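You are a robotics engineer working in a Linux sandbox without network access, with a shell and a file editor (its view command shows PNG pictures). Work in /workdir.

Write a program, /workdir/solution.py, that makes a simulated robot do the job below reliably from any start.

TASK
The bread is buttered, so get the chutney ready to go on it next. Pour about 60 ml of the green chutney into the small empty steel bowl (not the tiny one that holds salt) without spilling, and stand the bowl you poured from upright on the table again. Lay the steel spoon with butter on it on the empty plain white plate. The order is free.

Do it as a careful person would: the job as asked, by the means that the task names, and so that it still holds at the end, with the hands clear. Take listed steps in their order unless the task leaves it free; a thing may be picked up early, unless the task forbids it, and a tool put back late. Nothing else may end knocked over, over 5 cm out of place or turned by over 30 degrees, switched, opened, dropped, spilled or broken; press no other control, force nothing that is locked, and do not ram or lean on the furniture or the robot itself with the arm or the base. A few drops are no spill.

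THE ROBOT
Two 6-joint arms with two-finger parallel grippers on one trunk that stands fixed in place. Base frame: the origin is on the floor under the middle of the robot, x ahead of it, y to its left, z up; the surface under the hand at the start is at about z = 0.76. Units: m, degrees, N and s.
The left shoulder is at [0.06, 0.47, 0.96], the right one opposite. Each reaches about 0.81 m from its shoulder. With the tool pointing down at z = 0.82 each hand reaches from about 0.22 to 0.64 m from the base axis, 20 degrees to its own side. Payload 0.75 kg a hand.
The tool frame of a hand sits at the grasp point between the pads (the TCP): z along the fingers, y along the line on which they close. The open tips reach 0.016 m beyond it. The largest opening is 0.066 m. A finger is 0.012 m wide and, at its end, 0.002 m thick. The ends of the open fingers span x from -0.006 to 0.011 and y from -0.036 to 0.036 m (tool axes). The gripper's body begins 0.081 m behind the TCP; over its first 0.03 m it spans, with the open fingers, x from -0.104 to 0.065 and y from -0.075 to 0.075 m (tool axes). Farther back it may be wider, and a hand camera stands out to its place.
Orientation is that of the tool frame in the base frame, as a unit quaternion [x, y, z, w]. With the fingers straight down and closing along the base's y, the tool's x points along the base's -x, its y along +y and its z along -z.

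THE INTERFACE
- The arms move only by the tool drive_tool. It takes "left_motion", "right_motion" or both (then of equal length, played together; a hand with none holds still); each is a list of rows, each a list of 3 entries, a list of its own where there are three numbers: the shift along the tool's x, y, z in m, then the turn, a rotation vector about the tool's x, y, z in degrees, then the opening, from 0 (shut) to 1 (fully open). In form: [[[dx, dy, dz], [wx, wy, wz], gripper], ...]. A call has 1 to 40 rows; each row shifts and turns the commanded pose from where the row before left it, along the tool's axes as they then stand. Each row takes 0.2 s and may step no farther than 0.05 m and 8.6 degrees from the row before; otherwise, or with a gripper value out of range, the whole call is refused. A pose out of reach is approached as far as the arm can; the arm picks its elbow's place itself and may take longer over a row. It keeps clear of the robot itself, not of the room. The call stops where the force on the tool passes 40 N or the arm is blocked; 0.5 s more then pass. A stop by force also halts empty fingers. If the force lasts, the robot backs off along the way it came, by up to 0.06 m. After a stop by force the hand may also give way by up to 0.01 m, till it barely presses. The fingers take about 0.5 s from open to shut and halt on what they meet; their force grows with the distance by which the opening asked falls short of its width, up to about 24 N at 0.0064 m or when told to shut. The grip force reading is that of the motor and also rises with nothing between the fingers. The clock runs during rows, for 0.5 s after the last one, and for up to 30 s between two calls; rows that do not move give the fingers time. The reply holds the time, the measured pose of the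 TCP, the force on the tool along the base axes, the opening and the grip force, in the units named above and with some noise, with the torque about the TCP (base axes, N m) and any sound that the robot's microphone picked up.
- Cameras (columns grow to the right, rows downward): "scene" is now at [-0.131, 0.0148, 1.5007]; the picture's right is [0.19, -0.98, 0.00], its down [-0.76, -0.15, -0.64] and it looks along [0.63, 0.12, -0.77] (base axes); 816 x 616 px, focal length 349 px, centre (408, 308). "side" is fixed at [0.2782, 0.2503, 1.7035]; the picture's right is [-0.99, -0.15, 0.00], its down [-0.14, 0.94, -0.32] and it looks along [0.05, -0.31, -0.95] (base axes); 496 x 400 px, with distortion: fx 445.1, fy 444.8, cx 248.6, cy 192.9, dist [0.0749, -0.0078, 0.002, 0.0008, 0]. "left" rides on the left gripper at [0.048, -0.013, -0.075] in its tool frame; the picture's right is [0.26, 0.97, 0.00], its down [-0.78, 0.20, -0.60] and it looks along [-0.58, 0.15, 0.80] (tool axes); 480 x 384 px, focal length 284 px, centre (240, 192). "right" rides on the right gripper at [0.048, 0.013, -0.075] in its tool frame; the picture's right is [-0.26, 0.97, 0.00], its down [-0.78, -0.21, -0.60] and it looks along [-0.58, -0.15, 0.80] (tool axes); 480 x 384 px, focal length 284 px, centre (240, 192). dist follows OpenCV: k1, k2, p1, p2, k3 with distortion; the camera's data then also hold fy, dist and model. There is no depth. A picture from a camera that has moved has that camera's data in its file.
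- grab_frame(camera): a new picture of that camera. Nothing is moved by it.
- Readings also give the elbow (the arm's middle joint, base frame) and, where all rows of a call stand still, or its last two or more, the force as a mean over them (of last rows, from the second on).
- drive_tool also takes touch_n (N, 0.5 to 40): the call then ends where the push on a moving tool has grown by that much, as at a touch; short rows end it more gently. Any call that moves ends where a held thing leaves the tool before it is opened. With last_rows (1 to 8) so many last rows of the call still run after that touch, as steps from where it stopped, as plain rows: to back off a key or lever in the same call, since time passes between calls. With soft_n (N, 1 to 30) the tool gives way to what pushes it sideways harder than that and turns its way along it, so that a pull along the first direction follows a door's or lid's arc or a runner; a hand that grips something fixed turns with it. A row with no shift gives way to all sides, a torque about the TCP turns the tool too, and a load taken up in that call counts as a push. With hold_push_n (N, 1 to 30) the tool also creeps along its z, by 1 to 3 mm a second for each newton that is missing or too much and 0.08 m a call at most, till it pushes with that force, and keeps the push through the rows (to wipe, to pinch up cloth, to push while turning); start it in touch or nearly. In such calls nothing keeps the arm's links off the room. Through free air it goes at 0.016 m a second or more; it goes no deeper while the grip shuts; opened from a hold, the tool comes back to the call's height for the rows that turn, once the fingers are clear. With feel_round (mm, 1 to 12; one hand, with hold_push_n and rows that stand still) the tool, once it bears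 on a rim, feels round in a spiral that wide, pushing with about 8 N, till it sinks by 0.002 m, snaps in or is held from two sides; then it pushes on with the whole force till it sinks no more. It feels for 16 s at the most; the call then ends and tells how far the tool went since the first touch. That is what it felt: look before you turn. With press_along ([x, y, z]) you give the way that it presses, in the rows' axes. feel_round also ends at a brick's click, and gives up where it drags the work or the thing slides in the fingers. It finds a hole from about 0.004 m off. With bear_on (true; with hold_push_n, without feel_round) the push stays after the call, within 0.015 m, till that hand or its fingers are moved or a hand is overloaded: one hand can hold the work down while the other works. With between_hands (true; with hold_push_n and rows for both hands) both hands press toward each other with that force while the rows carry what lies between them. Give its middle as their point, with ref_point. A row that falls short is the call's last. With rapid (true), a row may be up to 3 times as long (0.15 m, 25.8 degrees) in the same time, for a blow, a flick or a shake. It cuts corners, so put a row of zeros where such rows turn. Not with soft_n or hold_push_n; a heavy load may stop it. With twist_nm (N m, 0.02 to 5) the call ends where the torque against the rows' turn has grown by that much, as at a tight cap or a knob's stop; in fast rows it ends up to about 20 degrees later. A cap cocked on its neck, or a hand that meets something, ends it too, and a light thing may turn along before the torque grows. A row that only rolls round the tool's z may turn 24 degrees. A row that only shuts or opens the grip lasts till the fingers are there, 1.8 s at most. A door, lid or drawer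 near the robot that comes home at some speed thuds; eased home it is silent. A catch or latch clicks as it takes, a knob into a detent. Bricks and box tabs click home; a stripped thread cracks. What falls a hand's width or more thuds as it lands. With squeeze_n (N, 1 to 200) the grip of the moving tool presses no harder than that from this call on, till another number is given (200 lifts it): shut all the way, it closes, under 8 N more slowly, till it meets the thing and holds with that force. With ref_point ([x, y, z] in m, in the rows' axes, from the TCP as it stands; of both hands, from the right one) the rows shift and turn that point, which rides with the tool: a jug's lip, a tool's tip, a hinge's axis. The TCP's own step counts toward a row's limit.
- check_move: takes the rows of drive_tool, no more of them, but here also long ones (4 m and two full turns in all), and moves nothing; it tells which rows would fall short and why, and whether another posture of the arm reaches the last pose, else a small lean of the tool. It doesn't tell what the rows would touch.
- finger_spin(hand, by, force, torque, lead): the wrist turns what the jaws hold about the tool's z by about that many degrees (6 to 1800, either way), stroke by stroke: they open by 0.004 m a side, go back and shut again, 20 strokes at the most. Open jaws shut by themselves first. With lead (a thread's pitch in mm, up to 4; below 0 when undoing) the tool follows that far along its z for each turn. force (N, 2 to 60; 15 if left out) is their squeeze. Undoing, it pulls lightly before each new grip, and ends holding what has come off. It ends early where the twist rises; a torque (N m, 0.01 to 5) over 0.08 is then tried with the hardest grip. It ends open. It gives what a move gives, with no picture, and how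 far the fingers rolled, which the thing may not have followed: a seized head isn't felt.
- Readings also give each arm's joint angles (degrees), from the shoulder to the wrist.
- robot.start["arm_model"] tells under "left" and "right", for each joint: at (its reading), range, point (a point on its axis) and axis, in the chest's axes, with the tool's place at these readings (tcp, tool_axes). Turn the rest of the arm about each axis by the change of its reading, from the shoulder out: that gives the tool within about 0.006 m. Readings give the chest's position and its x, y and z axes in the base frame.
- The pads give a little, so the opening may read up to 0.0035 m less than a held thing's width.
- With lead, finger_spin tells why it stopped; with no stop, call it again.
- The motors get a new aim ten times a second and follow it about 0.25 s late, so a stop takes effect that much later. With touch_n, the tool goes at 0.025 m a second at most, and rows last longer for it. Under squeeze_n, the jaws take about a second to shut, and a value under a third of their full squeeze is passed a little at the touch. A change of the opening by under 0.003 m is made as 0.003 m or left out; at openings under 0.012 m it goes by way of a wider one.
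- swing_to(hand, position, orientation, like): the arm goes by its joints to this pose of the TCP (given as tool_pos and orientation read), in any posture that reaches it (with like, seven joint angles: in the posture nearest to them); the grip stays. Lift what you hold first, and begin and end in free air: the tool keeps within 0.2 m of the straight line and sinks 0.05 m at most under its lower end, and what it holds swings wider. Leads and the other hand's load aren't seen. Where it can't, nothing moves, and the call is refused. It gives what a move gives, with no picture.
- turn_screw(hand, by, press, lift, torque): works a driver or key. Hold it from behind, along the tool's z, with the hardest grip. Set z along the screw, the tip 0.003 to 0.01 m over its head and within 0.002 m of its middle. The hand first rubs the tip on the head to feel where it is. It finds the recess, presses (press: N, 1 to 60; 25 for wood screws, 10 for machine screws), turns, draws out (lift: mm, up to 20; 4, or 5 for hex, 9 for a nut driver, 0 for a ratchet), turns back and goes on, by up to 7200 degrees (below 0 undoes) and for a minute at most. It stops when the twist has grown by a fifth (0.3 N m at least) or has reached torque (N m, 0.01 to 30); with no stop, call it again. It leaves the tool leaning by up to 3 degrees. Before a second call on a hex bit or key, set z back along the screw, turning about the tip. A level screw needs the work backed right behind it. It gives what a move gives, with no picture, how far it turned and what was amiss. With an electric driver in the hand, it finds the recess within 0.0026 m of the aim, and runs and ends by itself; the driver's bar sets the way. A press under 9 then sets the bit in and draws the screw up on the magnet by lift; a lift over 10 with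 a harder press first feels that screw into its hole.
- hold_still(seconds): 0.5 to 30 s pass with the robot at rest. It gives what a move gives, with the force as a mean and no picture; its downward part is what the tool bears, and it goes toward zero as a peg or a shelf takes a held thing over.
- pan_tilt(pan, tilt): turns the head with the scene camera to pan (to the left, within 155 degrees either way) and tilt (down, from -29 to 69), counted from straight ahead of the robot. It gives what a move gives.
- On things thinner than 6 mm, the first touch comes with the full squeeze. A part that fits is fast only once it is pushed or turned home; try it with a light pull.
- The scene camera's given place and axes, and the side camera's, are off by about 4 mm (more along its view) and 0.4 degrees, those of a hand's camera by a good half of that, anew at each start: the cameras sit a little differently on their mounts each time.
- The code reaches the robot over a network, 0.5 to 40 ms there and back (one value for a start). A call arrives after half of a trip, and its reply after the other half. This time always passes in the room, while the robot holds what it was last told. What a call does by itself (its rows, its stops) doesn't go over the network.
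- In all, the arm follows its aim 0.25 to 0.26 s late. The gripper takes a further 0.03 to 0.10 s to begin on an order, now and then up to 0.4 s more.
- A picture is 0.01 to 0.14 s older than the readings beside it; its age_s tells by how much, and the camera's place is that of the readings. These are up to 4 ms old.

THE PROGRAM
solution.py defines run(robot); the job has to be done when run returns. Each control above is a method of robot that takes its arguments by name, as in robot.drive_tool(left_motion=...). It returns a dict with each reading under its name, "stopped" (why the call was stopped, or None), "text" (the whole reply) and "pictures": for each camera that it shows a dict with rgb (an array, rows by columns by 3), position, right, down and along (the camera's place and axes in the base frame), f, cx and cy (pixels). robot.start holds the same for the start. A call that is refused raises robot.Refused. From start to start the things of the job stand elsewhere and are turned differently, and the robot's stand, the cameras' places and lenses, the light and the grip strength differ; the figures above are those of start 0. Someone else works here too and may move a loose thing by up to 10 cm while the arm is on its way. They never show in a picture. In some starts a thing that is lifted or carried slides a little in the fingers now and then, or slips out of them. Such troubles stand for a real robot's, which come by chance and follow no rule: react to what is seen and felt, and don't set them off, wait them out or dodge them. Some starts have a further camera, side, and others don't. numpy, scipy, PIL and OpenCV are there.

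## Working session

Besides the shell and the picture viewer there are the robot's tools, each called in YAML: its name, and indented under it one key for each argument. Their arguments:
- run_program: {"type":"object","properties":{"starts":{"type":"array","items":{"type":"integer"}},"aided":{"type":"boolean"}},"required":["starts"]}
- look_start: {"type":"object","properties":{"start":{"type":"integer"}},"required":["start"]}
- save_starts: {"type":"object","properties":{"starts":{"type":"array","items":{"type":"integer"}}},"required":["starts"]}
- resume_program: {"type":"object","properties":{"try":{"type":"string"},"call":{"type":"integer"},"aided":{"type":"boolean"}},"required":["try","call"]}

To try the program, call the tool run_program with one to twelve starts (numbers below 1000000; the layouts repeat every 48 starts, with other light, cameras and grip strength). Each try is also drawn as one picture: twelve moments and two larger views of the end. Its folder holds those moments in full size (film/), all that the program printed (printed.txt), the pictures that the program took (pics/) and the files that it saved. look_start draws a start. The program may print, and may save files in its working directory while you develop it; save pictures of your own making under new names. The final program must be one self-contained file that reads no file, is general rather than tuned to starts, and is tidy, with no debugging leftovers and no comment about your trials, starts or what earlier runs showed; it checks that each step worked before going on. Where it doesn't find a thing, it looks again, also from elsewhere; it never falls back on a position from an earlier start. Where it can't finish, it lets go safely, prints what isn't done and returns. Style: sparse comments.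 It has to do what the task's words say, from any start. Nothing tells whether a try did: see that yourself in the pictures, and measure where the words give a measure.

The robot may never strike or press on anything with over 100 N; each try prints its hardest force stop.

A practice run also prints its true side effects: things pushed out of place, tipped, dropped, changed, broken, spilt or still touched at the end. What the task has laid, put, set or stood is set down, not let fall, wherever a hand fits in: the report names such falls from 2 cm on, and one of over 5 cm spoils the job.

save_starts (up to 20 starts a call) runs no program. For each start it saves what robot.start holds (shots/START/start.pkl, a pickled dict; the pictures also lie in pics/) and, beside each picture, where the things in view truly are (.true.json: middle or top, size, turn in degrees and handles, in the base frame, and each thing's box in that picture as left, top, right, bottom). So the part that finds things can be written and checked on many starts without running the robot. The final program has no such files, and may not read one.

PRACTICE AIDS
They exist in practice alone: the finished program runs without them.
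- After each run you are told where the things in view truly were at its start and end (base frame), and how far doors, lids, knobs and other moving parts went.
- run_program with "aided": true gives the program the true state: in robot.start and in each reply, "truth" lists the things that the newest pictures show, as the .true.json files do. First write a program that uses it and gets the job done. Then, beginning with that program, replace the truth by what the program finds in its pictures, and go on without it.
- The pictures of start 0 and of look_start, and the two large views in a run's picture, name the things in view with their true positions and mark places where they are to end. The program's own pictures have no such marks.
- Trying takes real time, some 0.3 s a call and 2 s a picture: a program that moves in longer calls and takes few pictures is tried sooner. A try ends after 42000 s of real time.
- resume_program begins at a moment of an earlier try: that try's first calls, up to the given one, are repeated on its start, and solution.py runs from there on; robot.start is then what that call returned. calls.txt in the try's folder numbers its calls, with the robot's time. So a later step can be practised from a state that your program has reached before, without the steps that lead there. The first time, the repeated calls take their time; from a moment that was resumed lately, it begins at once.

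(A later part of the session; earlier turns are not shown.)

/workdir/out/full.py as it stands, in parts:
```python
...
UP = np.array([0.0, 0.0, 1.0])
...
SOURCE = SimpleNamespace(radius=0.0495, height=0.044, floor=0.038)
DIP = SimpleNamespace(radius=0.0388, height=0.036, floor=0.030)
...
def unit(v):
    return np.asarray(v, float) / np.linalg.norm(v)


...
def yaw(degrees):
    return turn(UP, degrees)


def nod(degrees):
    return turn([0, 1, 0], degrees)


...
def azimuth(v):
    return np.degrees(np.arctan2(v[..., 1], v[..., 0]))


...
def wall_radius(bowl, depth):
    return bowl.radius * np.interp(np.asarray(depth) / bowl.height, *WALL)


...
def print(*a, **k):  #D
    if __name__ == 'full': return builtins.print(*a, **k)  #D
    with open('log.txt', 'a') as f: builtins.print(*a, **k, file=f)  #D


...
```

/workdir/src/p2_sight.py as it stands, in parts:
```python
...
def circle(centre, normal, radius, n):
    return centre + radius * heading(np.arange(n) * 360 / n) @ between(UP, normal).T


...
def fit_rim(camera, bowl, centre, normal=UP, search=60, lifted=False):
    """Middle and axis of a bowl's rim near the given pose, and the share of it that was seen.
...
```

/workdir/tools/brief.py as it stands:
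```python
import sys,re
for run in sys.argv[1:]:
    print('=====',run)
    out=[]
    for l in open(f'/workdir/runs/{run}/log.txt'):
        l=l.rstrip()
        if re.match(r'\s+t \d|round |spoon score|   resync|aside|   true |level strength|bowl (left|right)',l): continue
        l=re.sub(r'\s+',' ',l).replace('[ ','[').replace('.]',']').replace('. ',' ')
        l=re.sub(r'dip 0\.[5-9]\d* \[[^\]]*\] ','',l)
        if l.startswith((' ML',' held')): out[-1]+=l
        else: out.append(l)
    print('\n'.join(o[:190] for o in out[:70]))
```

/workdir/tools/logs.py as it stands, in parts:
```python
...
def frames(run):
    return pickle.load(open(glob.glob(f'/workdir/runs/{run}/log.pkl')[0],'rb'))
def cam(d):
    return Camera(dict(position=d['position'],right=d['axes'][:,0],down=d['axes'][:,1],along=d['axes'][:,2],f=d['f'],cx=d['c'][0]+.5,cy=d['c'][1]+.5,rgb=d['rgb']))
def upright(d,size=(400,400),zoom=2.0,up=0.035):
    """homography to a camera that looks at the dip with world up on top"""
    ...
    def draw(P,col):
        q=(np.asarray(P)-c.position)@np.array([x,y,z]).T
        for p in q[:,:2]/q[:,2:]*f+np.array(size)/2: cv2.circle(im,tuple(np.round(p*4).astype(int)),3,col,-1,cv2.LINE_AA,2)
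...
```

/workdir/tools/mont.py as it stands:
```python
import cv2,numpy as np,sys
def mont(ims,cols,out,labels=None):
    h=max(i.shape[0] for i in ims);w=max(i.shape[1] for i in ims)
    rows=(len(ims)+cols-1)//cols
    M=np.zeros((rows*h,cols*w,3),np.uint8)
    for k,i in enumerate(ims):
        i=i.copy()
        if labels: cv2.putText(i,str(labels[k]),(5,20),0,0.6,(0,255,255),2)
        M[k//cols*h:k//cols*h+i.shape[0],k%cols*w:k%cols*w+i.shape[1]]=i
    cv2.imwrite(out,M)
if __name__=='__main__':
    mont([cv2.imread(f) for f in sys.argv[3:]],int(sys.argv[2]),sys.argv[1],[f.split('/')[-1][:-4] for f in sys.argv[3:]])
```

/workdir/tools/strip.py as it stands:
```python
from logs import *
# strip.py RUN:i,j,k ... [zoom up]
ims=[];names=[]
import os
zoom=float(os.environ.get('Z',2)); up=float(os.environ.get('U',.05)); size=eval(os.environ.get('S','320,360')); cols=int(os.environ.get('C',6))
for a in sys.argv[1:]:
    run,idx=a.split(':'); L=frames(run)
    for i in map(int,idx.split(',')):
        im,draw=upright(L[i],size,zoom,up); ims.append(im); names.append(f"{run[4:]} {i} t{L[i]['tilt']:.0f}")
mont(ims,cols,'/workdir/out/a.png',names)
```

```bash
cd /workdir && python tools/brief.py 021_start14 021_start1 021_start26 021_start28 2>&1
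```

```text
===== 021_start14
spoon plan right -4.1 grasp [-0.038 0 0.0081] [0.6428 0 -0.766 ] [-0.766 0 -0.6428] rest [0.3638 0.1799 0.782 ] 60
the spoon is not where it was
spoon plan right -4.1 grasp [-0.038 0 0.0081] [0.6428 0 -0.766 ] [-0.766 0 -0.6428] rest [0.3619 0.1799 0.782 ] 60
the spoon is not where it was
spoon plan right -4.1 grasp [-0.038 0 0.0081] [0.6428 0 -0.766 ] [-0.766 0 -0.6428] rest [0.3619 0.1799 0.782 ] 60
chutney plan right -11.2 relay [0.52 -0 0.826]
chutney plan left -6.6 dir 225 [-2.7 -1.5 -0.5 -1.9 47 104 ]
LOOK 0 tilt 0.0 w 0.0037 model
LOOK 1 tilt 25 true tilt 24 lip [31 -6 69] w 0.0034 model [9 -13 59] held 0.69 off [5.6 -16.4 -4.2] angle 3.6 tilt 24.6
LOOK 2 tilt 33 true tilt 32 lip [23 16 67] w 0.0034 model [7 -0 51] held 0.53 off [1.9 2.1 1.7] angle 0.9 tilt 33.2
LOOK 3 tilt 38 true tilt 37 lip [22 14 56] w 0.0034 model [6 -1 40] ML 0.0 0
LOOK 4 tilt 41.0 true tilt 40 lip [23 14 52] w 0.0034 model [6 -1 35] ML 0.0 0
LOOK 5 tilt 44.0 true tilt 43 lip [25 15 56] w 0.0034 model [7 0 40] ML 0.0 0
LOOK 6 tilt 47.0 true tilt 46 lip [25 14 53] w 0.0034 model [6 -1 35] ML 0.0 0
LOOK 7 tilt 50.0 true tilt 49 lip [26 16 51] w 0.0034 model [6 1 33] ML 0.0 0
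LOOK 8 tilt 53.0 true tilt 52 lip [29 15 50] w 0.0033 model [7 -1 31] ML 0.0 0.04
LOOK 9 tilt 56.0 true tilt 55 lip [29 16 47] w 0.0034 model [6 -0 28] ML 0.0 0.17
LOOK 10 tilt 59.0 true tilt 58 lip [29 15 48] w 0.0033 model [5 -2 28] ML 15.4 0.21
LOOK 11 tilt 62.0 true tilt 61 lip [31 19 51] w 0.0033 model [6 2 31] ML 19.3 0.21
LOOK 12 tilt 65.0 true tilt 65 lip [32 18 48] w 0.0033 model [7 1 29] ML 19.3 0.22
LOOK 13 tilt 68.0 true tilt 67 lip [33 18 47] w 0.0033 model [6 0 27] ML 30.1 0.2
LOOK 14 tilt 68.3 true tilt 68 lip [33 17 46] w 0.0033 model [7 -0 26] ML 34.3 0.23
LOOK 15 tilt 68.6 true tilt 68 lip [33 19 56] w 0.0033 model [5 1 36] ML 38.6 0.23
LOOK 16 tilt 68.9 true tilt 68 lip [35 17 48] w 0.0032 model [7 -1 28] ML 40.0 0.23
LOOK 17 tilt 70.6 true tilt 70 lip [33 17 45] w 0.0032 model [6 -1 25] ML 40.0 0.23
LOOK 18 tilt 72.2 true tilt 71 lip [36 20 50] w 0.0032 model [6 1 29] ML 40.0 0.23
LOOK 19 tilt 73.9 true tilt 73 lip [36 19 49] w 0.0032 model [6 1 28] ML 40.0 0.23
LOOK 20 tilt 75.6 true tilt 75 lip [35 17 43] w 0.0032 model [5 -2 23] ML 45.9 0.22
LOOK 21 tilt 75.9 true tilt 75 lip [36 19 49] w 0.0032 model [6 1 28] ML 48.9 0.21
LOOK 22 tilt 77.4 true tilt 77 lip [35 19 47] w 0.0032 model [5 1 27] ML 51.9 0.19
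LOOK 23 tilt 78.9 true tilt 78 lip [38 18 44] w 0.0032 model [7 -1 24] ML 51.9 0.19
LOOK 24 tilt 80.4 true tilt 80 lip [37 18 48] w 0.0032 model [6 0 28] ML 51.9 0.19
LOOK 25 tilt 81.9 true tilt 81 lip [39 18 47] w 0.0033 model [6 -0 26] ML 54.9 0.19
LOOK 26 tilt 33 true tilt 32 lip [20 13 69] w 0.0032 model [6 0 55] ML 56.4 0.12
Done: about 56 ml poured.
===== 021_start1
spoon plan right -4.8 grasp [-0.038 0 0.0081] [0.6428 0 -0.766 ] [-0.766 0 -0.6428] rest [0.3432 0.1877 0.782 ] 70
chutney plan right -10.8 relay [0.48 -0.02 0.826]
chutney plan left -7.6 dir 210 [-3.9 -1.3 -0.5 -1.9 73 104 ]
LOOK 0 tilt 0.0 w 0.0043 model
LOOK 1 tilt 25 true tilt 24 lip [19 -5 63] w 0.0043 model [11 -11 63] held 0.62 off [4 3.2 -2.8] angle 1.2 tilt 24.1
LOOK 2 tilt 33 true tilt 33 lip [11 1 57] w 0.0043 model [7 0 52] held 0.7 off [0.9 1.6 2.3] angle 1.6 tilt 34.2
LOOK 3 tilt 38 true tilt 37 lip [8 -1 49] w 0.0043 model [6 1 43] ML 0.0 0
LOOK 4 tilt 41.0 true tilt 39 lip [10 -2 46] w 0.0043 model [6 -1 39] ML 0.0 0
LOOK 5 tilt 44.0 true tilt 43 lip [10 -0 47] w 0.0043 model [6 0 41] ML 0.0 0
LOOK 6 tilt 47.0 true tilt 46 lip [12 0 44] w 0.0043 model [7 0 36] ML 0.0 0
LOOK 7 tilt 50.0 true tilt 49 lip [12 0 40] w 0.0043 model [7 -0 32] ML 0.0 0
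LOOK 8 tilt 53.0 true tilt 52 lip [12 1 41] w 0.0043 model [6 -0 32] ML 0.0 0
LOOK 9 tilt 56.0 true tilt 55 lip [14 1 37] w 0.0043 model [7 -1 28] ML 0.0 0
LOOK 10 tilt 59.0 true tilt 58 lip [13 1 40] w 0.0043 model [5 -0 29] ML 0.0 0.07
LOOK 11 tilt 62.0 true tilt 61 lip [14 2 37] w 0.0043 model [6 -0 27] ML 0.0 0.19
LOOK 12 tilt 65.0 true tilt 64 lip [15 2 38] w 0.0043 model [6 -0 27] ML 5.7 0.22
LOOK 13 tilt 68.0 true tilt 67 lip [16 3 39] w 0.0043 model [6 0 27] ML 9.2 0.24
LOOK 14 tilt 71.0 true tilt 69 lip [18 3 39] w 0.0043 model [7 -0 27] ML 19.3 0.24
LOOK 15 tilt 74.0 true tilt 73 lip [18 3 38] w 0.0043 model [7 0 27] ML 21.9 0.24
LOOK 16 tilt 77.0 true tilt 76 lip [17 5 40] w 0.0043 model [6 1 29] ML 21.9 0.25
LOOK 17 tilt 80.0 true tilt 79 lip [21 4 37] w 0.0043 model [7 0 25] ML 32.9 0.24
LOOK 18 tilt 80.3 true tilt 80 lip [19 4 43] w 0.0041 model [7 1 32] ML 37.2 0.24
LOOK 19 tilt 80.6 true tilt 80 lip [18 5 39] w 0.0041 model [5 1 28] ML 37.2 0.24
LOOK 20 tilt 82.5 true tilt 81 lip [20 3 39] w 0.0041 model [7 -0 27] ML 37.2 0.25
LOOK 21 tilt 84.4 true tilt 84 lip [19 4 38] w 0.0041 model [6 0 26] ML 37.2 0.25
LOOK 22 tilt 86.3 true tilt 85 lip [21 4 39] w 0.0041 model [7 0 27] ML 37.2 0.25
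LOOK 23 tilt 88.2 true tilt 87 lip [20 4 40] w 0.0041 model [6 0 28] ML 35.7 0.23
LOOK 24 tilt 90.2 true tilt 89 lip [22 4 40] w 0.0041 model [7 0 27] ML 43.0 0.23
LOOK 25 tilt 90.5 true tilt 90 lip [21 4 37] w 0.0041 model [6 0 26] ML 43.0 0.23
LOOK 26 tilt 92.0 true tilt 91 lip [21 4 39] w 0.0041 model [6 0 27] ML 43.0 0.23
LOOK 27 tilt 93.5 true tilt 93 lip [22 4 39] w 0.0041 model [6 1 28] ML 43.0 0.23
LOOK 28 tilt 95.0 true tilt 94 lip [23 3 38] w 0.0041 model [7 -0 27] ML 43.0 0.23
LOOK 29 tilt 96.5 true tilt 96 lip [23 4 37] w 0.0041 model [7 1 26] ML 44.4 0.2
LOOK 30 tilt 98.0 true tilt 97 lip [23 4 39] w 0.0041 model [6 1 28] ML 50.4 0.21
LOOK 31 tilt 98.3 true tilt 97 lip [23 4 38] w 0.0041 model [6 -0 27] ML 50.4 0.21
LOOK 32 tilt 99.8 true tilt 99 lip [22 4 37] w 0.0041 model [5 -0 25] ML 41.5 0.2
LOOK 33 tilt 101.4 true tilt 101 lip [23 4 38] w 0.0041 model [6 0 27] ML 54.9 0.19
LOOK 34 tilt 33 true tilt 32 lip [9 -2 52] w 0.0041 model [6 0 50] ML 70.2 0.14
Done: about 70 ml poured.
===== 021_start26
spoon plan right -4.9 grasp [-0.038 0 0.0081] [0.6428 0 -0.766 ] [-0.766 0 -0.6428] rest [0.3522 0.1868 0.782 ] 70
chutney plan left -7.0 dir 210 [-2.9 -1.7 -0.8 -1.7 47 104 ]
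LOOK 0 tilt 0.0 dip 1.0 [-0.4 -0 0.2] w 0.0039 model
LOOK 1 tilt 25 dip 1.0 [0.1 1 -0.5] true tilt 24 lip [21 -10 69] w 0.0039 model [15 -13 61] held 0.68 off [1.3 -7.3 6.5] angle 4.8 tilt 24.0
LOOK 2 tilt 33 dip 1.0 [-0 1 -0.5] true tilt 33 lip [13 1 51] w 0.0039 model [6 2 52] held 0.68 off [2.8 0.5 -1.4] angle 0.3 tilt 33.4
LOOK 3 tilt 38 dip 1.0 [-0.3 1.2 -0.8] true tilt 38 lip [10 -1 47] w 0.0039 model [6 1 46] ML 0.0 0
LOOK 4 tilt 41.0 dip 1.0 [-0.3 1 -0.6] true tilt 40 lip [12 -3 43] w 0.0039 model [7 -0 43] ML 0.0 0
LOOK 5 tilt 44.0 dip 1.0 [-0.1 0.9 -0.5] true tilt 43 lip [12 -3 37] w 0.0039 model [6 1 38] ML 0.0 0
LOOK 6 tilt 47.0 true tilt 46 lip [13 -4 33] w 0.0039 model [7 0 35] ML 0.0 0
LOOK 7 tilt 50.0 true tilt 48 lip [13 -5 31] w 0.0039 model [6 -1 32] ML 0.0 0
LOOK 8 tilt 53.0 true tilt 51 lip [14 -6 29] w 0.0039 model [6 -1 32] ML 0.0 0
LOOK 9 tilt 56.0 true tilt 54 lip [13 -6 26] w 0.0039 model [6 -0 29] ML 0.0 0
LOOK 10 tilt 59.0 true tilt 57 lip [13 -7 25] w 0.0039 model [6 -1 28] ML 0.0 0.13
LOOK 11 tilt 62.0 true tilt 60 lip [13 -7 24] w 0.0039 model [6 -1 28] ML 9.2 0.18
LOOK 12 tilt 65.0 true tilt 63 lip [13 -7 22] w 0.0039 model [5 -1 26] ML 16.7 0.14
LOOK 13 tilt 68.0 true tilt 66 lip [13 -7 22] w 0.0039 model [6 0 27] ML 30.1 0.17
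LOOK 14 tilt 68.3 true tilt 66 lip [13 -7 21] w 0.0039 model [6 -0 25] ML 35.7 0.17
LOOK 15 tilt 68.6 true tilt 67 lip [12 -7 29] w 0.0039 model [6 -0 33] ML 35.7 0.2
LOOK 16 tilt 70.6 true tilt 69 lip [13 -8 21] w 0.0039 model [7 -1 26] ML 37.2 0.17
LOOK 17 tilt 72.5 true tilt 70 lip [13 -9 20] w 0.0039 model [7 -1 25] ML 37.2 0.18
LOOK 18 tilt 74.4 true tilt 73 lip [11 -6 23] w 0.0039 model [6 2 29] ML 43.0 0.18
LOOK 19 tilt 74.7 true tilt 73 lip [12 -8 20] w 0.0037 model [6 -1 25] ML 38.6 0.18
LOOK 20 tilt 76.5 true tilt 75 lip [11 -9 20] w 0.0037 model [5 -0 25] ML 38.6 0.19
LOOK 21 tilt 78.3 true tilt 77 lip [11 -8 20] w 0.0037 model [6 -0 26] ML 38.6 0.2
LOOK 22 tilt 80.1 true tilt 79 lip [10 -7 21] w 0.0037 model [4 0 27] ML 38.6 0.21
LOOK 23 tilt 81.9 true tilt 80 lip [11 -9 20] w 0.0037 model [6 -0 26] ML 38.6 0.22
LOOK 24 tilt 83.6 true tilt 82 lip [12 -8 21] w 0.0037 model [6 0 27] ML 47.4 0.17
LOOK 25 tilt 83.9 true tilt 82 lip [12 -8 20] w 0.0037 model [7 0 27] ML 59.5 0.17
LOOK 26 tilt 33 dip 1.0 [0.3 0.3 -0.2] true tilt 33 lip [8 -3 49] w 0.0037 model [4 -1 49] ML 47.4 0.2
LOOK 27 tilt 77.9 true tilt 76 lip [13 -8 20] w 0.0037 model [7 -0 26] ML 47.4 0.21
LOOK 28 tilt 79.4 true tilt 78 lip [11 -8 22] w 0.0037 model [6 0 29] ML 47.4 0.22
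LOOK 29 tilt 80.9 true tilt 79 lip [12 -7 21] w 0.0037 model [7 0 27] ML 47.4 0.22
LOOK 30 tilt 82.4 true tilt 81 lip [12 -11 16] w 0.0037 model [7 -3 22] ML 65.6 0.16
LOOK 31 tilt 33 dip 1.0 [0.2 0.7 -0.8] true tilt 33 lip [7 -1 49] w 0.0037 model [4 0 49] ML 44.4 0.21
LOOK 32 tilt 76.4 true tilt 75 lip [12 -5 21] w 0.0037 model [7 2 27] ML 47.4 0.2
LOOK 33 tilt 77.9 true tilt 77 lip [11 -8 21] w 0.0037 model [6 -1 27] ML 47.4 0.2
LOOK 34 tilt 79.4 true tilt 78 lip [12 -5 25] w 0.0037 model [7 3 31] ML 47.4 0.22
LOOK 35 tilt 80.9 true tilt 79 lip [12 -9 19] w 0.0037 model [6 -1 24] ML 47.4 0.18
LOOK 36 tilt 82.4 true tilt 81 lip [10 -5 24] w 0.0037 model [6 3 29] ML 47.4 0.22
LOOK 37 tilt 83.9 true tilt 83 lip [11 -8 20] w 0.0037 model [6 -0 26] ML 47.4 0.21
LOOK 38 tilt 85.4 true tilt 84 lip [11 -8 20] w 0.0037 model [7 -0 27] ML 47.4 0.22
LOOK 39 tilt 86.9 true tilt 85 lip [11 -8 21] w 0.0037 model [7 0 26] ML 48.9 0.21
LOOK 40 tilt 88.4 true tilt 87 lip [11 -8 20] w 0.0037 model [6 -0 26] ML 48.9 0.21
LOOK 41 tilt 89.9 true tilt 88 lip [10 -7 23] w 0.0037 model [6 1 29] ML 48.9 0.22
LOOK 42 tilt 91.4 true tilt 90 lip [10 -8 19] w 0.0037 model [6 -1 26] ML 48.9 0.21
LOOK 43 tilt 92.9 true tilt 91 lip [10 -7 21] w 0.0037 model [6 1 28] ML 53.4 0.17
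LOOK 44 tilt 33 dip 1.0 [0.2 0.4 -0.7] true tilt 33 lip [8 -2 47] w 0.0037 model [5 -1 48] ML 64.0 0.17
Done: about 64 ml poured.
===== 021_start28
spoon plan right -5.0 grasp [-0.038 0 0.0081] [0.6428 0 -0.766 ] [-0.766 0 -0.6428] rest [0.3872 0.1822 0.782 ] 60
chutney plan right -14.8 dir 150 [-10.7 -1.7 -0.5 -1.9 60 96 ]
LOOK 0 tilt 0.0 dip 1.0 [-0.1 1 1.3] w 0.005 model
LOOK 1 tilt 25 true tilt 22 lip [21 11 76] w 0.005 model [9 10 61] held 0.74 off [11.7 6.8 13.8] angle 3.6 tilt 21.7
LOOK 2 tilt 33 true tilt 33 lip [8 -4 52] w 0.005 model [5 1 50] held 0.79 off [0.1 -2 2.3] angle 0.7 tilt 32.8
LOOK 3 tilt 38 true tilt 39 lip [10 -6 46] w 0.005 model [7 -2 46] ML 0.0 0
LOOK 4 tilt 41.0 true tilt 41 lip [10 -5 40] w 0.005 model [7 0 39] ML 0.0 0
LOOK 5 tilt 44.0 true tilt 44 lip [9 -5 37] w 0.005 model [6 0 36] ML 0.0 0
LOOK 6 tilt 47.0 true tilt 47 lip [10 -3 34] w 0.005 model [7 1 33] ML 0.0 0
LOOK 7 tilt 50.0 true tilt 51 lip [10 -5 35] w 0.005 model [6 -0 34] ML 0.0 0.1
LOOK 8 tilt 53.0 true tilt 53 lip [11 -5 33] w 0.0047 model [7 -0 31] ML 5.7 0.21
LOOK 9 tilt 56.0 true tilt 57 lip [10 -4 31] w 0.005 model [6 0 29] ML 15.4 0.21
LOOK 10 tilt 59.0 true tilt 59 lip [11 -4 31] w 0.0047 model [6 0 28] ML 15.4 0.21
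LOOK 11 tilt 62.0 true tilt 62 lip [12 -4 31] w 0.0047 model [7 0 28] ML 14.1 0.2
LOOK 12 tilt 65.0 true tilt 65 lip [12 -4 28] w 0.0047 model [6 1 25] ML 31.5 0.22
LOOK 13 tilt 65.3 true tilt 66 lip [11 -4 29] w 0.005 model [6 1 25] ML 41.5 0.18
LOOK 14 tilt 65.6 true tilt 66 lip [11 -6 34] w 0.0047 model [6 -1 30] ML 44.4 0.19
LOOK 15 tilt 67.1 true tilt 67 lip [12 -4 31] w 0.0047 model [6 0 27] ML 43.0 0.19
LOOK 16 tilt 68.6 true tilt 69 lip [12 -5 31] w 0.0047 model [6 1 27] ML 44.4 0.19
LOOK 17 tilt 70.1 true tilt 70 lip [13 -6 29] w 0.0047 model [7 -0 25] ML 45.9 0.17
LOOK 18 tilt 71.6 true tilt 72 lip [13 -5 30] w 0.0047 model [7 -0 26] ML 48.9 0.18
LOOK 19 tilt 73.1 true tilt 73 lip [13 -5 30] w 0.0047 model [6 0 25] ML 53.4 0.17
LOOK 20 tilt 33 true tilt 34 lip [6 -5 63] w 0.0047 model [3 -1 63] ML 64.0 0.15
Done: about 64 ml poured.
```

```bash
cd /workdir/tools && cat logs.py && python strip.py 021_start14:1,2,3,10,13,17,20,25,26 && grep -n "bowl \|true " ../runs/021_start14/log.txt | grep -v LOOK | head -40; grep -n "spoon score\|aside\|not where" ../runs/021_start14/log.txt | head -30
```

```text
import sys,glob,pickle; sys.path[:0]=['/workdir/tools','/workdir/out']
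from full import *; import full; full.VERBOSE=False
from mont import mont
def frames(run):
    return pickle.load(open(glob.glob(f'/workdir/runs/{run}/log.pkl')[0],'rb'))
def cam(d):
    return Camera(dict(position=d['position'],right=d['axes'][:,0],down=d['axes'][:,1],along=d['axes'][:,2],f=d['f'],cx=d['c'][0]+.5,cy=d['c'][1]+.5,rgb=d['rgb']))
def upright(d,size=(400,400),zoom=2.0,up=0.035):
    """homography to a camera that looks at the dip with world up on top"""
    c=cam(d); z=unit(d['dip']+up*UP-c.position); x=unit(np.cross(z,UP)); y=np.cross(z,x)
    f=c.focal*zoom*np.linalg.norm(d['dip']-c.position)/.28
    u,v=np.meshgrid(np.arange(size[0])-size[0]/2,np.arange(size[1])-size[1]/2)
    uv=c.pixels(c.position+z+u[...,None]/f*x+v[...,None]/f*y).astype(np.float32)
    im=cv2.remap(d['rgb'][:,:,::-1].copy(),uv,None,cv2.INTER_CUBIC)
    def draw(P,col):
        q=(np.asarray(P)-c.position)@np.array([x,y,z]).T
        for p in q[:,:2]/q[:,2:]*f+np.array(size)/2: cv2.circle(im,tuple(np.round(p*4).astype(int)),3,col,-1,cv2.LINE_AA,2)
    return im,draw
if __name__=='__main__':
    ims=[];names=[]
    for run in sys.argv[1:]:
        L=frames(run)
        for i in np.linspace(0,len(L)-1,6).round().astype(int):
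            im,draw=upright(L[i],(320,400),2.0,.05); ims.append(im); names.append(f"{run} {i} t{L[i]['tilt']:.0f}")
    mont(ims,6,'/workdir/out/a.png',names)
9:   true steel butter spoon [0.353, -0.181, 0.766] tilt 5 yaw 77.0 [-8. -8.  3.]
10:   true side plate [0.381, 0.217, 0.77] tilt 0 yaw -92.0 [-1. -5. 10.]
25:   true steel butter spoon [0.353, -0.181, 0.766] tilt 5 yaw 77.0 [-8. -6.  3.]
26:   true side plate [0.381, 0.217, 0.77] tilt 0 yaw -92.0 [-3. -5. 10.]
41:   true steel butter spoon [0.353, -0.181, 0.766] tilt 5 yaw 77.0 [-8. -8.  3.]
42:   true side plate [0.381, 0.217, 0.77] tilt 0 yaw -92.0 [-3. -5. 10.]
55:   true steel butter spoon [0.369, 0.171, 0.814] tilt 5 yaw 60.0 [ -7.1   8.9 -32. ]
66:   true steel butter spoon [0.373, 0.176, 0.776] tilt 1 yaw 58.0 [ -6. -11.   2.]
67:   true side plate [0.381, 0.217, 0.77] tilt 0 yaw -92.0 [-3. -5. 10.]
73:   true steel bowl of green chutney [0.495, -0.28, 0.782] tilt 0 yaw 64.0 [-13.  -8.  22.]
74:   true small steel dip bowl [0.615, 0.105, 0.778] tilt 0 yaw -63.0 [ -7. -11.  18.]
77:bowl right 0.0495 [ 0.4966 -0.2779  0.8062] [-0.054   0.0062  0.9985] 0.74 expected [ 0.482 -0.288  0.804]
78:   true steel bowl of green chutney [0.495, -0.28, 0.782] tilt 0 yaw 64.0 [-2.   2.5 -1.5]
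80:bowl right 0.0495 [ 0.4934 -0.2776  0.8031] [-0.0009  0.0022  1.    ] 0.77 expected [ 0.493  -0.2775  0.8025]
81:   true steel bowl of green chutney [0.495, -0.28, 0.782] tilt 0 yaw 64.0 [-1.6  2.5 -0.9]
94:   true steel bowl of green chutney [0.536, 0.001, 0.782] tilt 0 yaw 82.0 [-8. -9. 22.]
95:   true small steel dip bowl [0.615, 0.105, 0.778] tilt 0 yaw -63.0 [ -7. -11.  18.]
99:bowl right 0.0388 [0.6104 0.1018 0.7778] [-0.0087  0.0425  0.9991] 0.86 expected [0.608 0.094 0.796]
101:bowl right 0.0388 [0.6126 0.0885 0.7983] [-0.0189  0.049   0.9986] 0.71 expected [0.608 0.094 0.796]
103:bowl left 0.0495 [0.537  0.0062 0.8015] [0.037  0.0713 0.9968] 0.71 expected [ 0.528 -0.008  0.804]
104:   true steel bowl of green chutney [0.536, 0.001, 0.782] tilt 0 yaw 82.0 [ 3.3  9.6 -4.5]
107:bowl left 0.0495 [0.5411 0.0085 0.801 ] [-0.0042 -0.0038  1.    ] 0.51 expected [0.5393 0.0106 0.7995]
108:   true steel bowl of green chutney [0.536, 0.001, 0.782] tilt 0 yaw 82.0 [ 5.   7.4 -2.8]
223:   true steel bowl of green chutney [0.542, 0.001, 0.782] tilt 0 yaw 83.0 [-10. -11.  22.]
224:   true small steel dip bowl [0.615, 0.105, 0.778] tilt 0 yaw -63.0 [ -7. -11.  18.]
7:spoon score 0.89 [ 0.346 -0.19   0.769] 80
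8:spoon score 1.05 [ 0.345 -0.189  0.769] 76.0
13:spoon score 0.63 [ 0.346 -0.212  0.769] 82.0
14:aside -0.0105 along -0.0221
17:spoon score 0.61 [ 0.3382 -0.2285  0.769 ] 82.0
18:the spoon is not where it was
23:spoon score 0.89 [ 0.346 -0.19   0.769] 80
24:spoon score 1.05 [ 0.345 -0.187  0.769] 76.0
29:spoon score 0.66 [ 0.344 -0.212  0.769] 80.0
30:aside -0.0077 along -0.0245
33:spoon score 0.62 [ 0.3375 -0.2279  0.769 ] 82.0
34:the spoon is not where it was
39:spoon score 0.89 [ 0.346 -0.19   0.769] 80
40:spoon score 1.04 [ 0.345 -0.189  0.769] 76.0
45:spoon score 0.66 [ 0.344 -0.212  0.769] 80.0
46:aside -0.0072 along -0.0226
49:spoon score 0.61 [ 0.337  -0.2258  0.769 ] 80.0
50:aside 0.0034 along -0.0376
64:spoon score 0.93 [0.37  0.162 0.769] 60
65:spoon score 0.94 [0.367 0.165 0.778] 57.99999999999999
71:spoon score 0.93 [0.37  0.162 0.769] 60
72:spoon score 0.94 [0.367 0.165 0.778] 57.99999999999999
92:spoon score 0.93 [0.37  0.162 0.769] 60
93:spoon score 0.94 [0.367 0.165 0.778] 57.99999999999999
221:spoon score 0.93 [0.37  0.162 0.769] 60
222:spoon score 0.94 [0.367 0.165 0.778] 57.99999999999999
```

View /workdir/out/a.png

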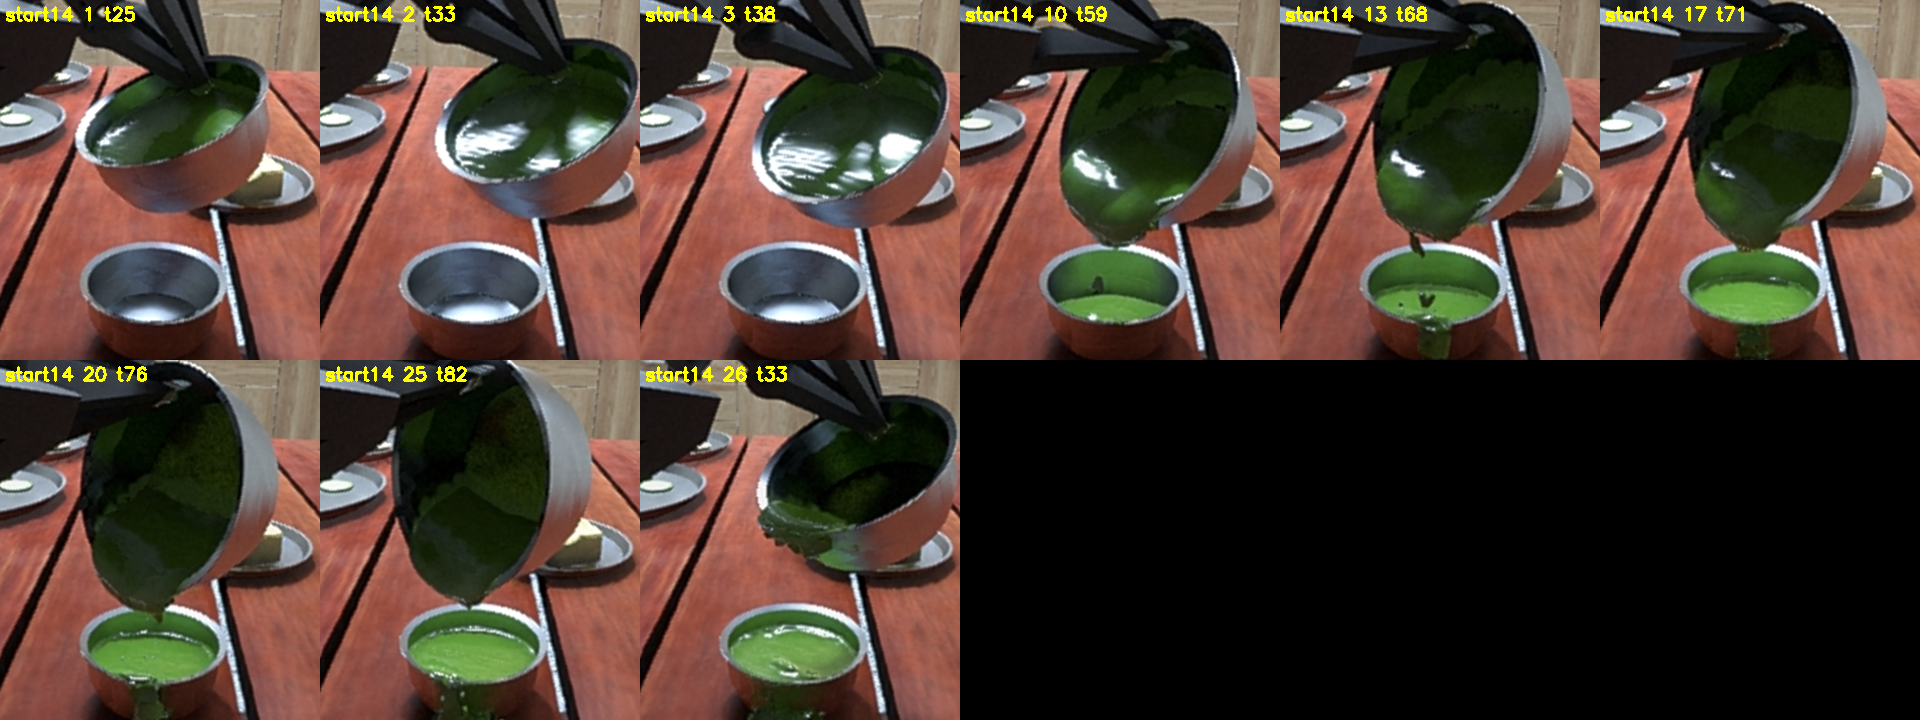

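```bash
cd /workdir/tools && cat t_bias.py; cat > t_over.py <<'E'
from logs import *
ims=[];names=[]
for a in sys.argv[1:]:
    run,idx=a.split(':'); L=frames(run)
    for i in map(int,idx.split(',')):
        d=L[i]; c=cam(d); im,draw=upright(d,(640,640),4.0,.05)
        ce,n,sh=fit_rim(c,SOURCE,d['held'][:3,3],d['held'][:3,2],lifted=True)
        draw(circle(ce,n,wall_radius(SOURCE,.002),90),(0,0,255)); draw(circle(ce,n,SOURCE.radius,90),(255,0,255))
        dc,dn,ds=fit_rim(c,DIP,d['dip'],search=8); draw(circle(dc,dn,DIP.radius,60),(255,255,0))
        tt=d['truth']['steel bowl of green chutney']; tn=(yaw(azimuth(d['held'][:3,2]))@nod(tt['tilt']))[:,2]
        tc=np.array(tt['centre'])+.022*tn-(np.array(d['truth']['small steel dip bowl']['centre'])+.018*UP)+d['dip']
        draw(circle(tc,tn,SOURCE.radius,60),(0,255,255))
        print(run,i,'fit-true',np.round(1e3*(ce-tc)),'along view',round(1e3*(ce-tc)@unit(tc-c.position)),round(sh,2),'dip',np.round(1e3*(dc-d['dip']),1),dn,'cam',np.round(c.position-d['dip'],3))
        ims.append(im); names.append(f'{run} {i}')
mont(ims,3,'/workdir/out/a.png',names)
E
python t_over.py 021_start14:1,2,5
```

```text
from logs import *
def refine(camera, outside, lin, radius, centre, normal, firm=0.1, half=6):
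    x=np.r_[centre,0,0]; across=between(UP,normal)[:,:2]
    axis=lambda x: unit(normal+across@x[3:])
    def misfit(x):
        spokes=camera.hit(edge,x[:3],axis(x))-x[:3]
        on=x[:3]+radius*spokes/np.linalg.norm(spokes,axis=1,keepdims=True)
        return np.r_[((camera.pixels(on)-edge)*outward).sum(1),x[3:]/firm]
    for width in (3,2.5,2.5):
        uv=camera.pixels(circle(x[:3],axis(x),radius,120))
        outward=(np.roll(uv,-1,0)-np.roll(uv,1,0))@[[0,-1],[1,0]]
        outward/=np.linalg.norm(outward,axis=1,keepdims=True)*np.sign(((uv-uv.mean(0))*outward).sum())
        probes=uv[:,None]+np.arange(-width-1.5,width+1.51,.25)[:,None]*outward[:,None]
        p=sample(outside,probes); step=np.nan_to_num(p[:,12:]-p[:,:-12]); seen=step.max(1)>.34
        p=sample(lin,probes); st=np.nan_to_num(p[:,6+half:p.shape[1]-6+half]-p[:,6-half:p.shape[1]-6-half])
        edge,outward=probes[np.arange(120),st.argmax(1)+6][seen],outward[seen]
        fit=least_squares(misfit,x,loss='cauchy',f_scale=.5,x_scale=[1e-3]*3+[1e-2]*2); x=fit.x
    return x[:3],axis(x),(abs(fit.fun[:-2])<1).sum()/120
cases=[('017_start6',1),('017_start6',2),('017_start7',1),('020_start7',1),('020_start7',2),('020_start7',5),('020_start7',6),('020_start0',1),('020_start0',2),('020_start0',3),('020_start1',1),('020_start1',2),('020_start1',3)]
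if __name__=='__main__':
  for run,i in cases:
    d=frames(run)[i]; c=cam(d); H=d['held']
    r,g,b=np.moveaxis(cv2.GaussianBlur(c.rgb,(0,0),.5),-1,0)
    tt=d['truth']['steel bowl of green chutney']; td=np.array(d['truth']['small steel dip bowl']['centre'])+0.018*UP
    ce,n,sh=fit_rim(c,SOURCE,H[:3,3],H[:3,2],50,True); D,dn,ds=fit_rim(c,DIP,d['dip'],search=8)
    tn=(yaw(azimuth(n))@nod(tt['tilt']))[:,2]
    true=lowest_point(frame(tt['centre']+.022*tn,between(UP,tn)))-td
    v=unit(ce-c.position); og=1-ramp(c.green,0,.3); orr=ramp(c.red,0,.35)
    lip=lambda ce,n: lowest_point(frame(ce,between(UP,n)))
    out=[f'{run} {i} err {1e3*(lip(ce,n)-D-true)@v:5.1f} ({sh:.2f},{ds:.2f}) D-logged {1e3*(D-d["dip"])@v:5.1f} | held']
    for lin in (np.maximum(r,b)-g, -(g-np.maximum(r,b)).clip(0), b-g):
        c2,n2,s2=refine(c,og,lin,.0451,ce,n,half=3); out.append(f'{1e3*(lip(c2,n2)-lip(ce,n))@v:5.1f}({s2:.2f})')
    out.append('| dip')
    for lin in (r-g,(r-g).clip(0),r-b):
        c2,n2,s2=refine(c,orr,lin,DIP.radius,D,dn,half=3); out.append(f'{1e3*(c2-D)@v:5.1f}({s2:.2f})')
    print(*out)
021_start14 1 fit-true [ -1.  22. -13.] along view 25 0.69 dip [ -3.1  19.3 -11.6] [ 0.0218 -0.0474  0.9986] cam [-0.002 -0.236  0.136]
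021_start14 2 fit-true [  0.  19. -14.] along view 21 0.53 dip [-0.4 -1.2  0.6] [0.0127 0.0019 0.9999] cam [-0.003 -0.236  0.136]
021_start14 5 fit-true [  0.  15. -13.] along view 17 0.68 dip [ -3.   18.9 -11.5] [ 0.021  -0.0498  0.9985] cam [-0.002 -0.236  0.135]
```

View /workdir/out/a.png

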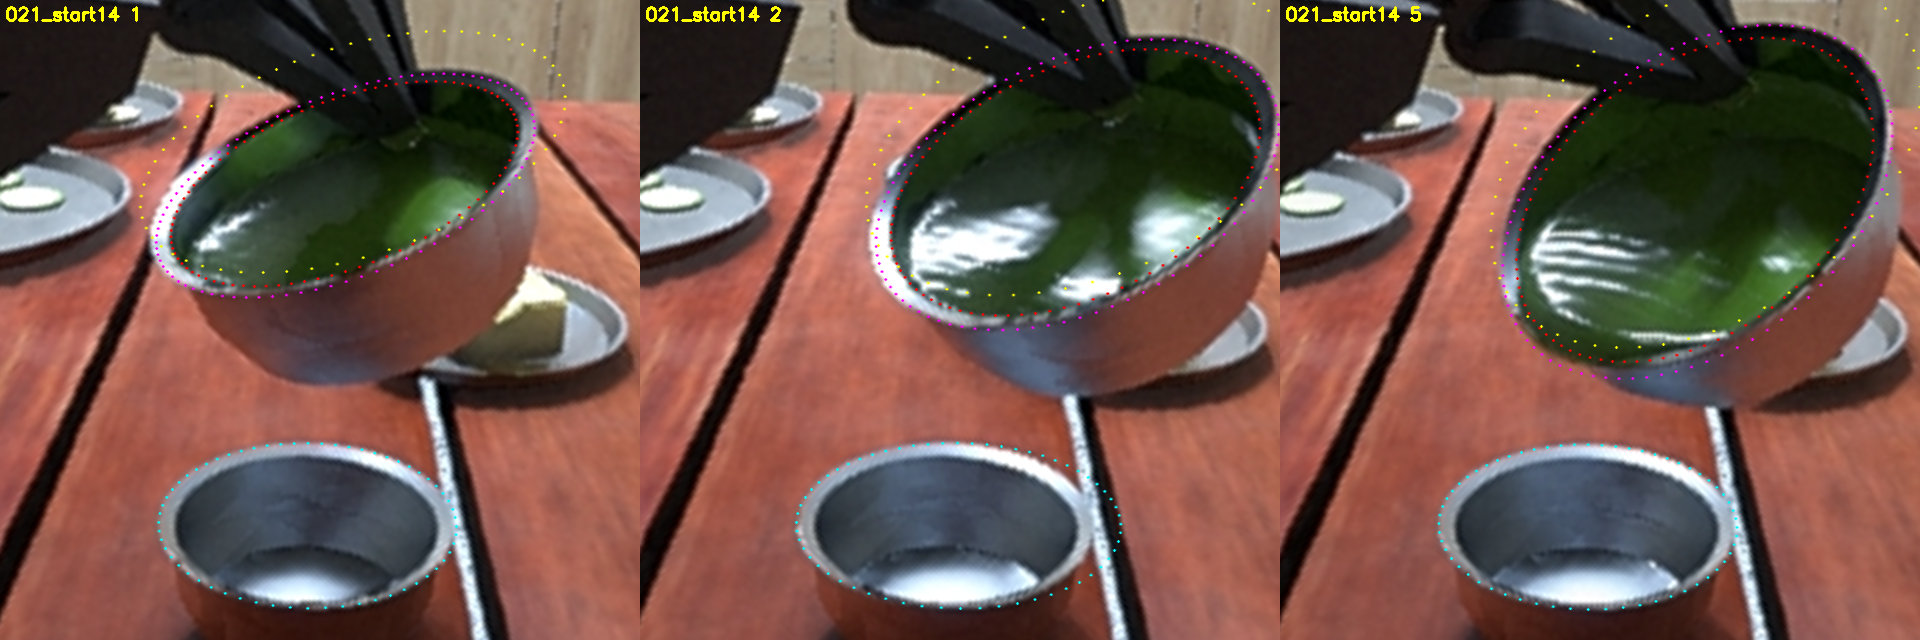

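```bash
cd /workdir/tools && Z=4 U=0.005 S=320,260 python strip.py 021_start26:23,24,25,26,29,30,31,32,42,43,44 021_start1:29,30,32,33,34 021_start28:18,19,20
```

```text
(no output)
```

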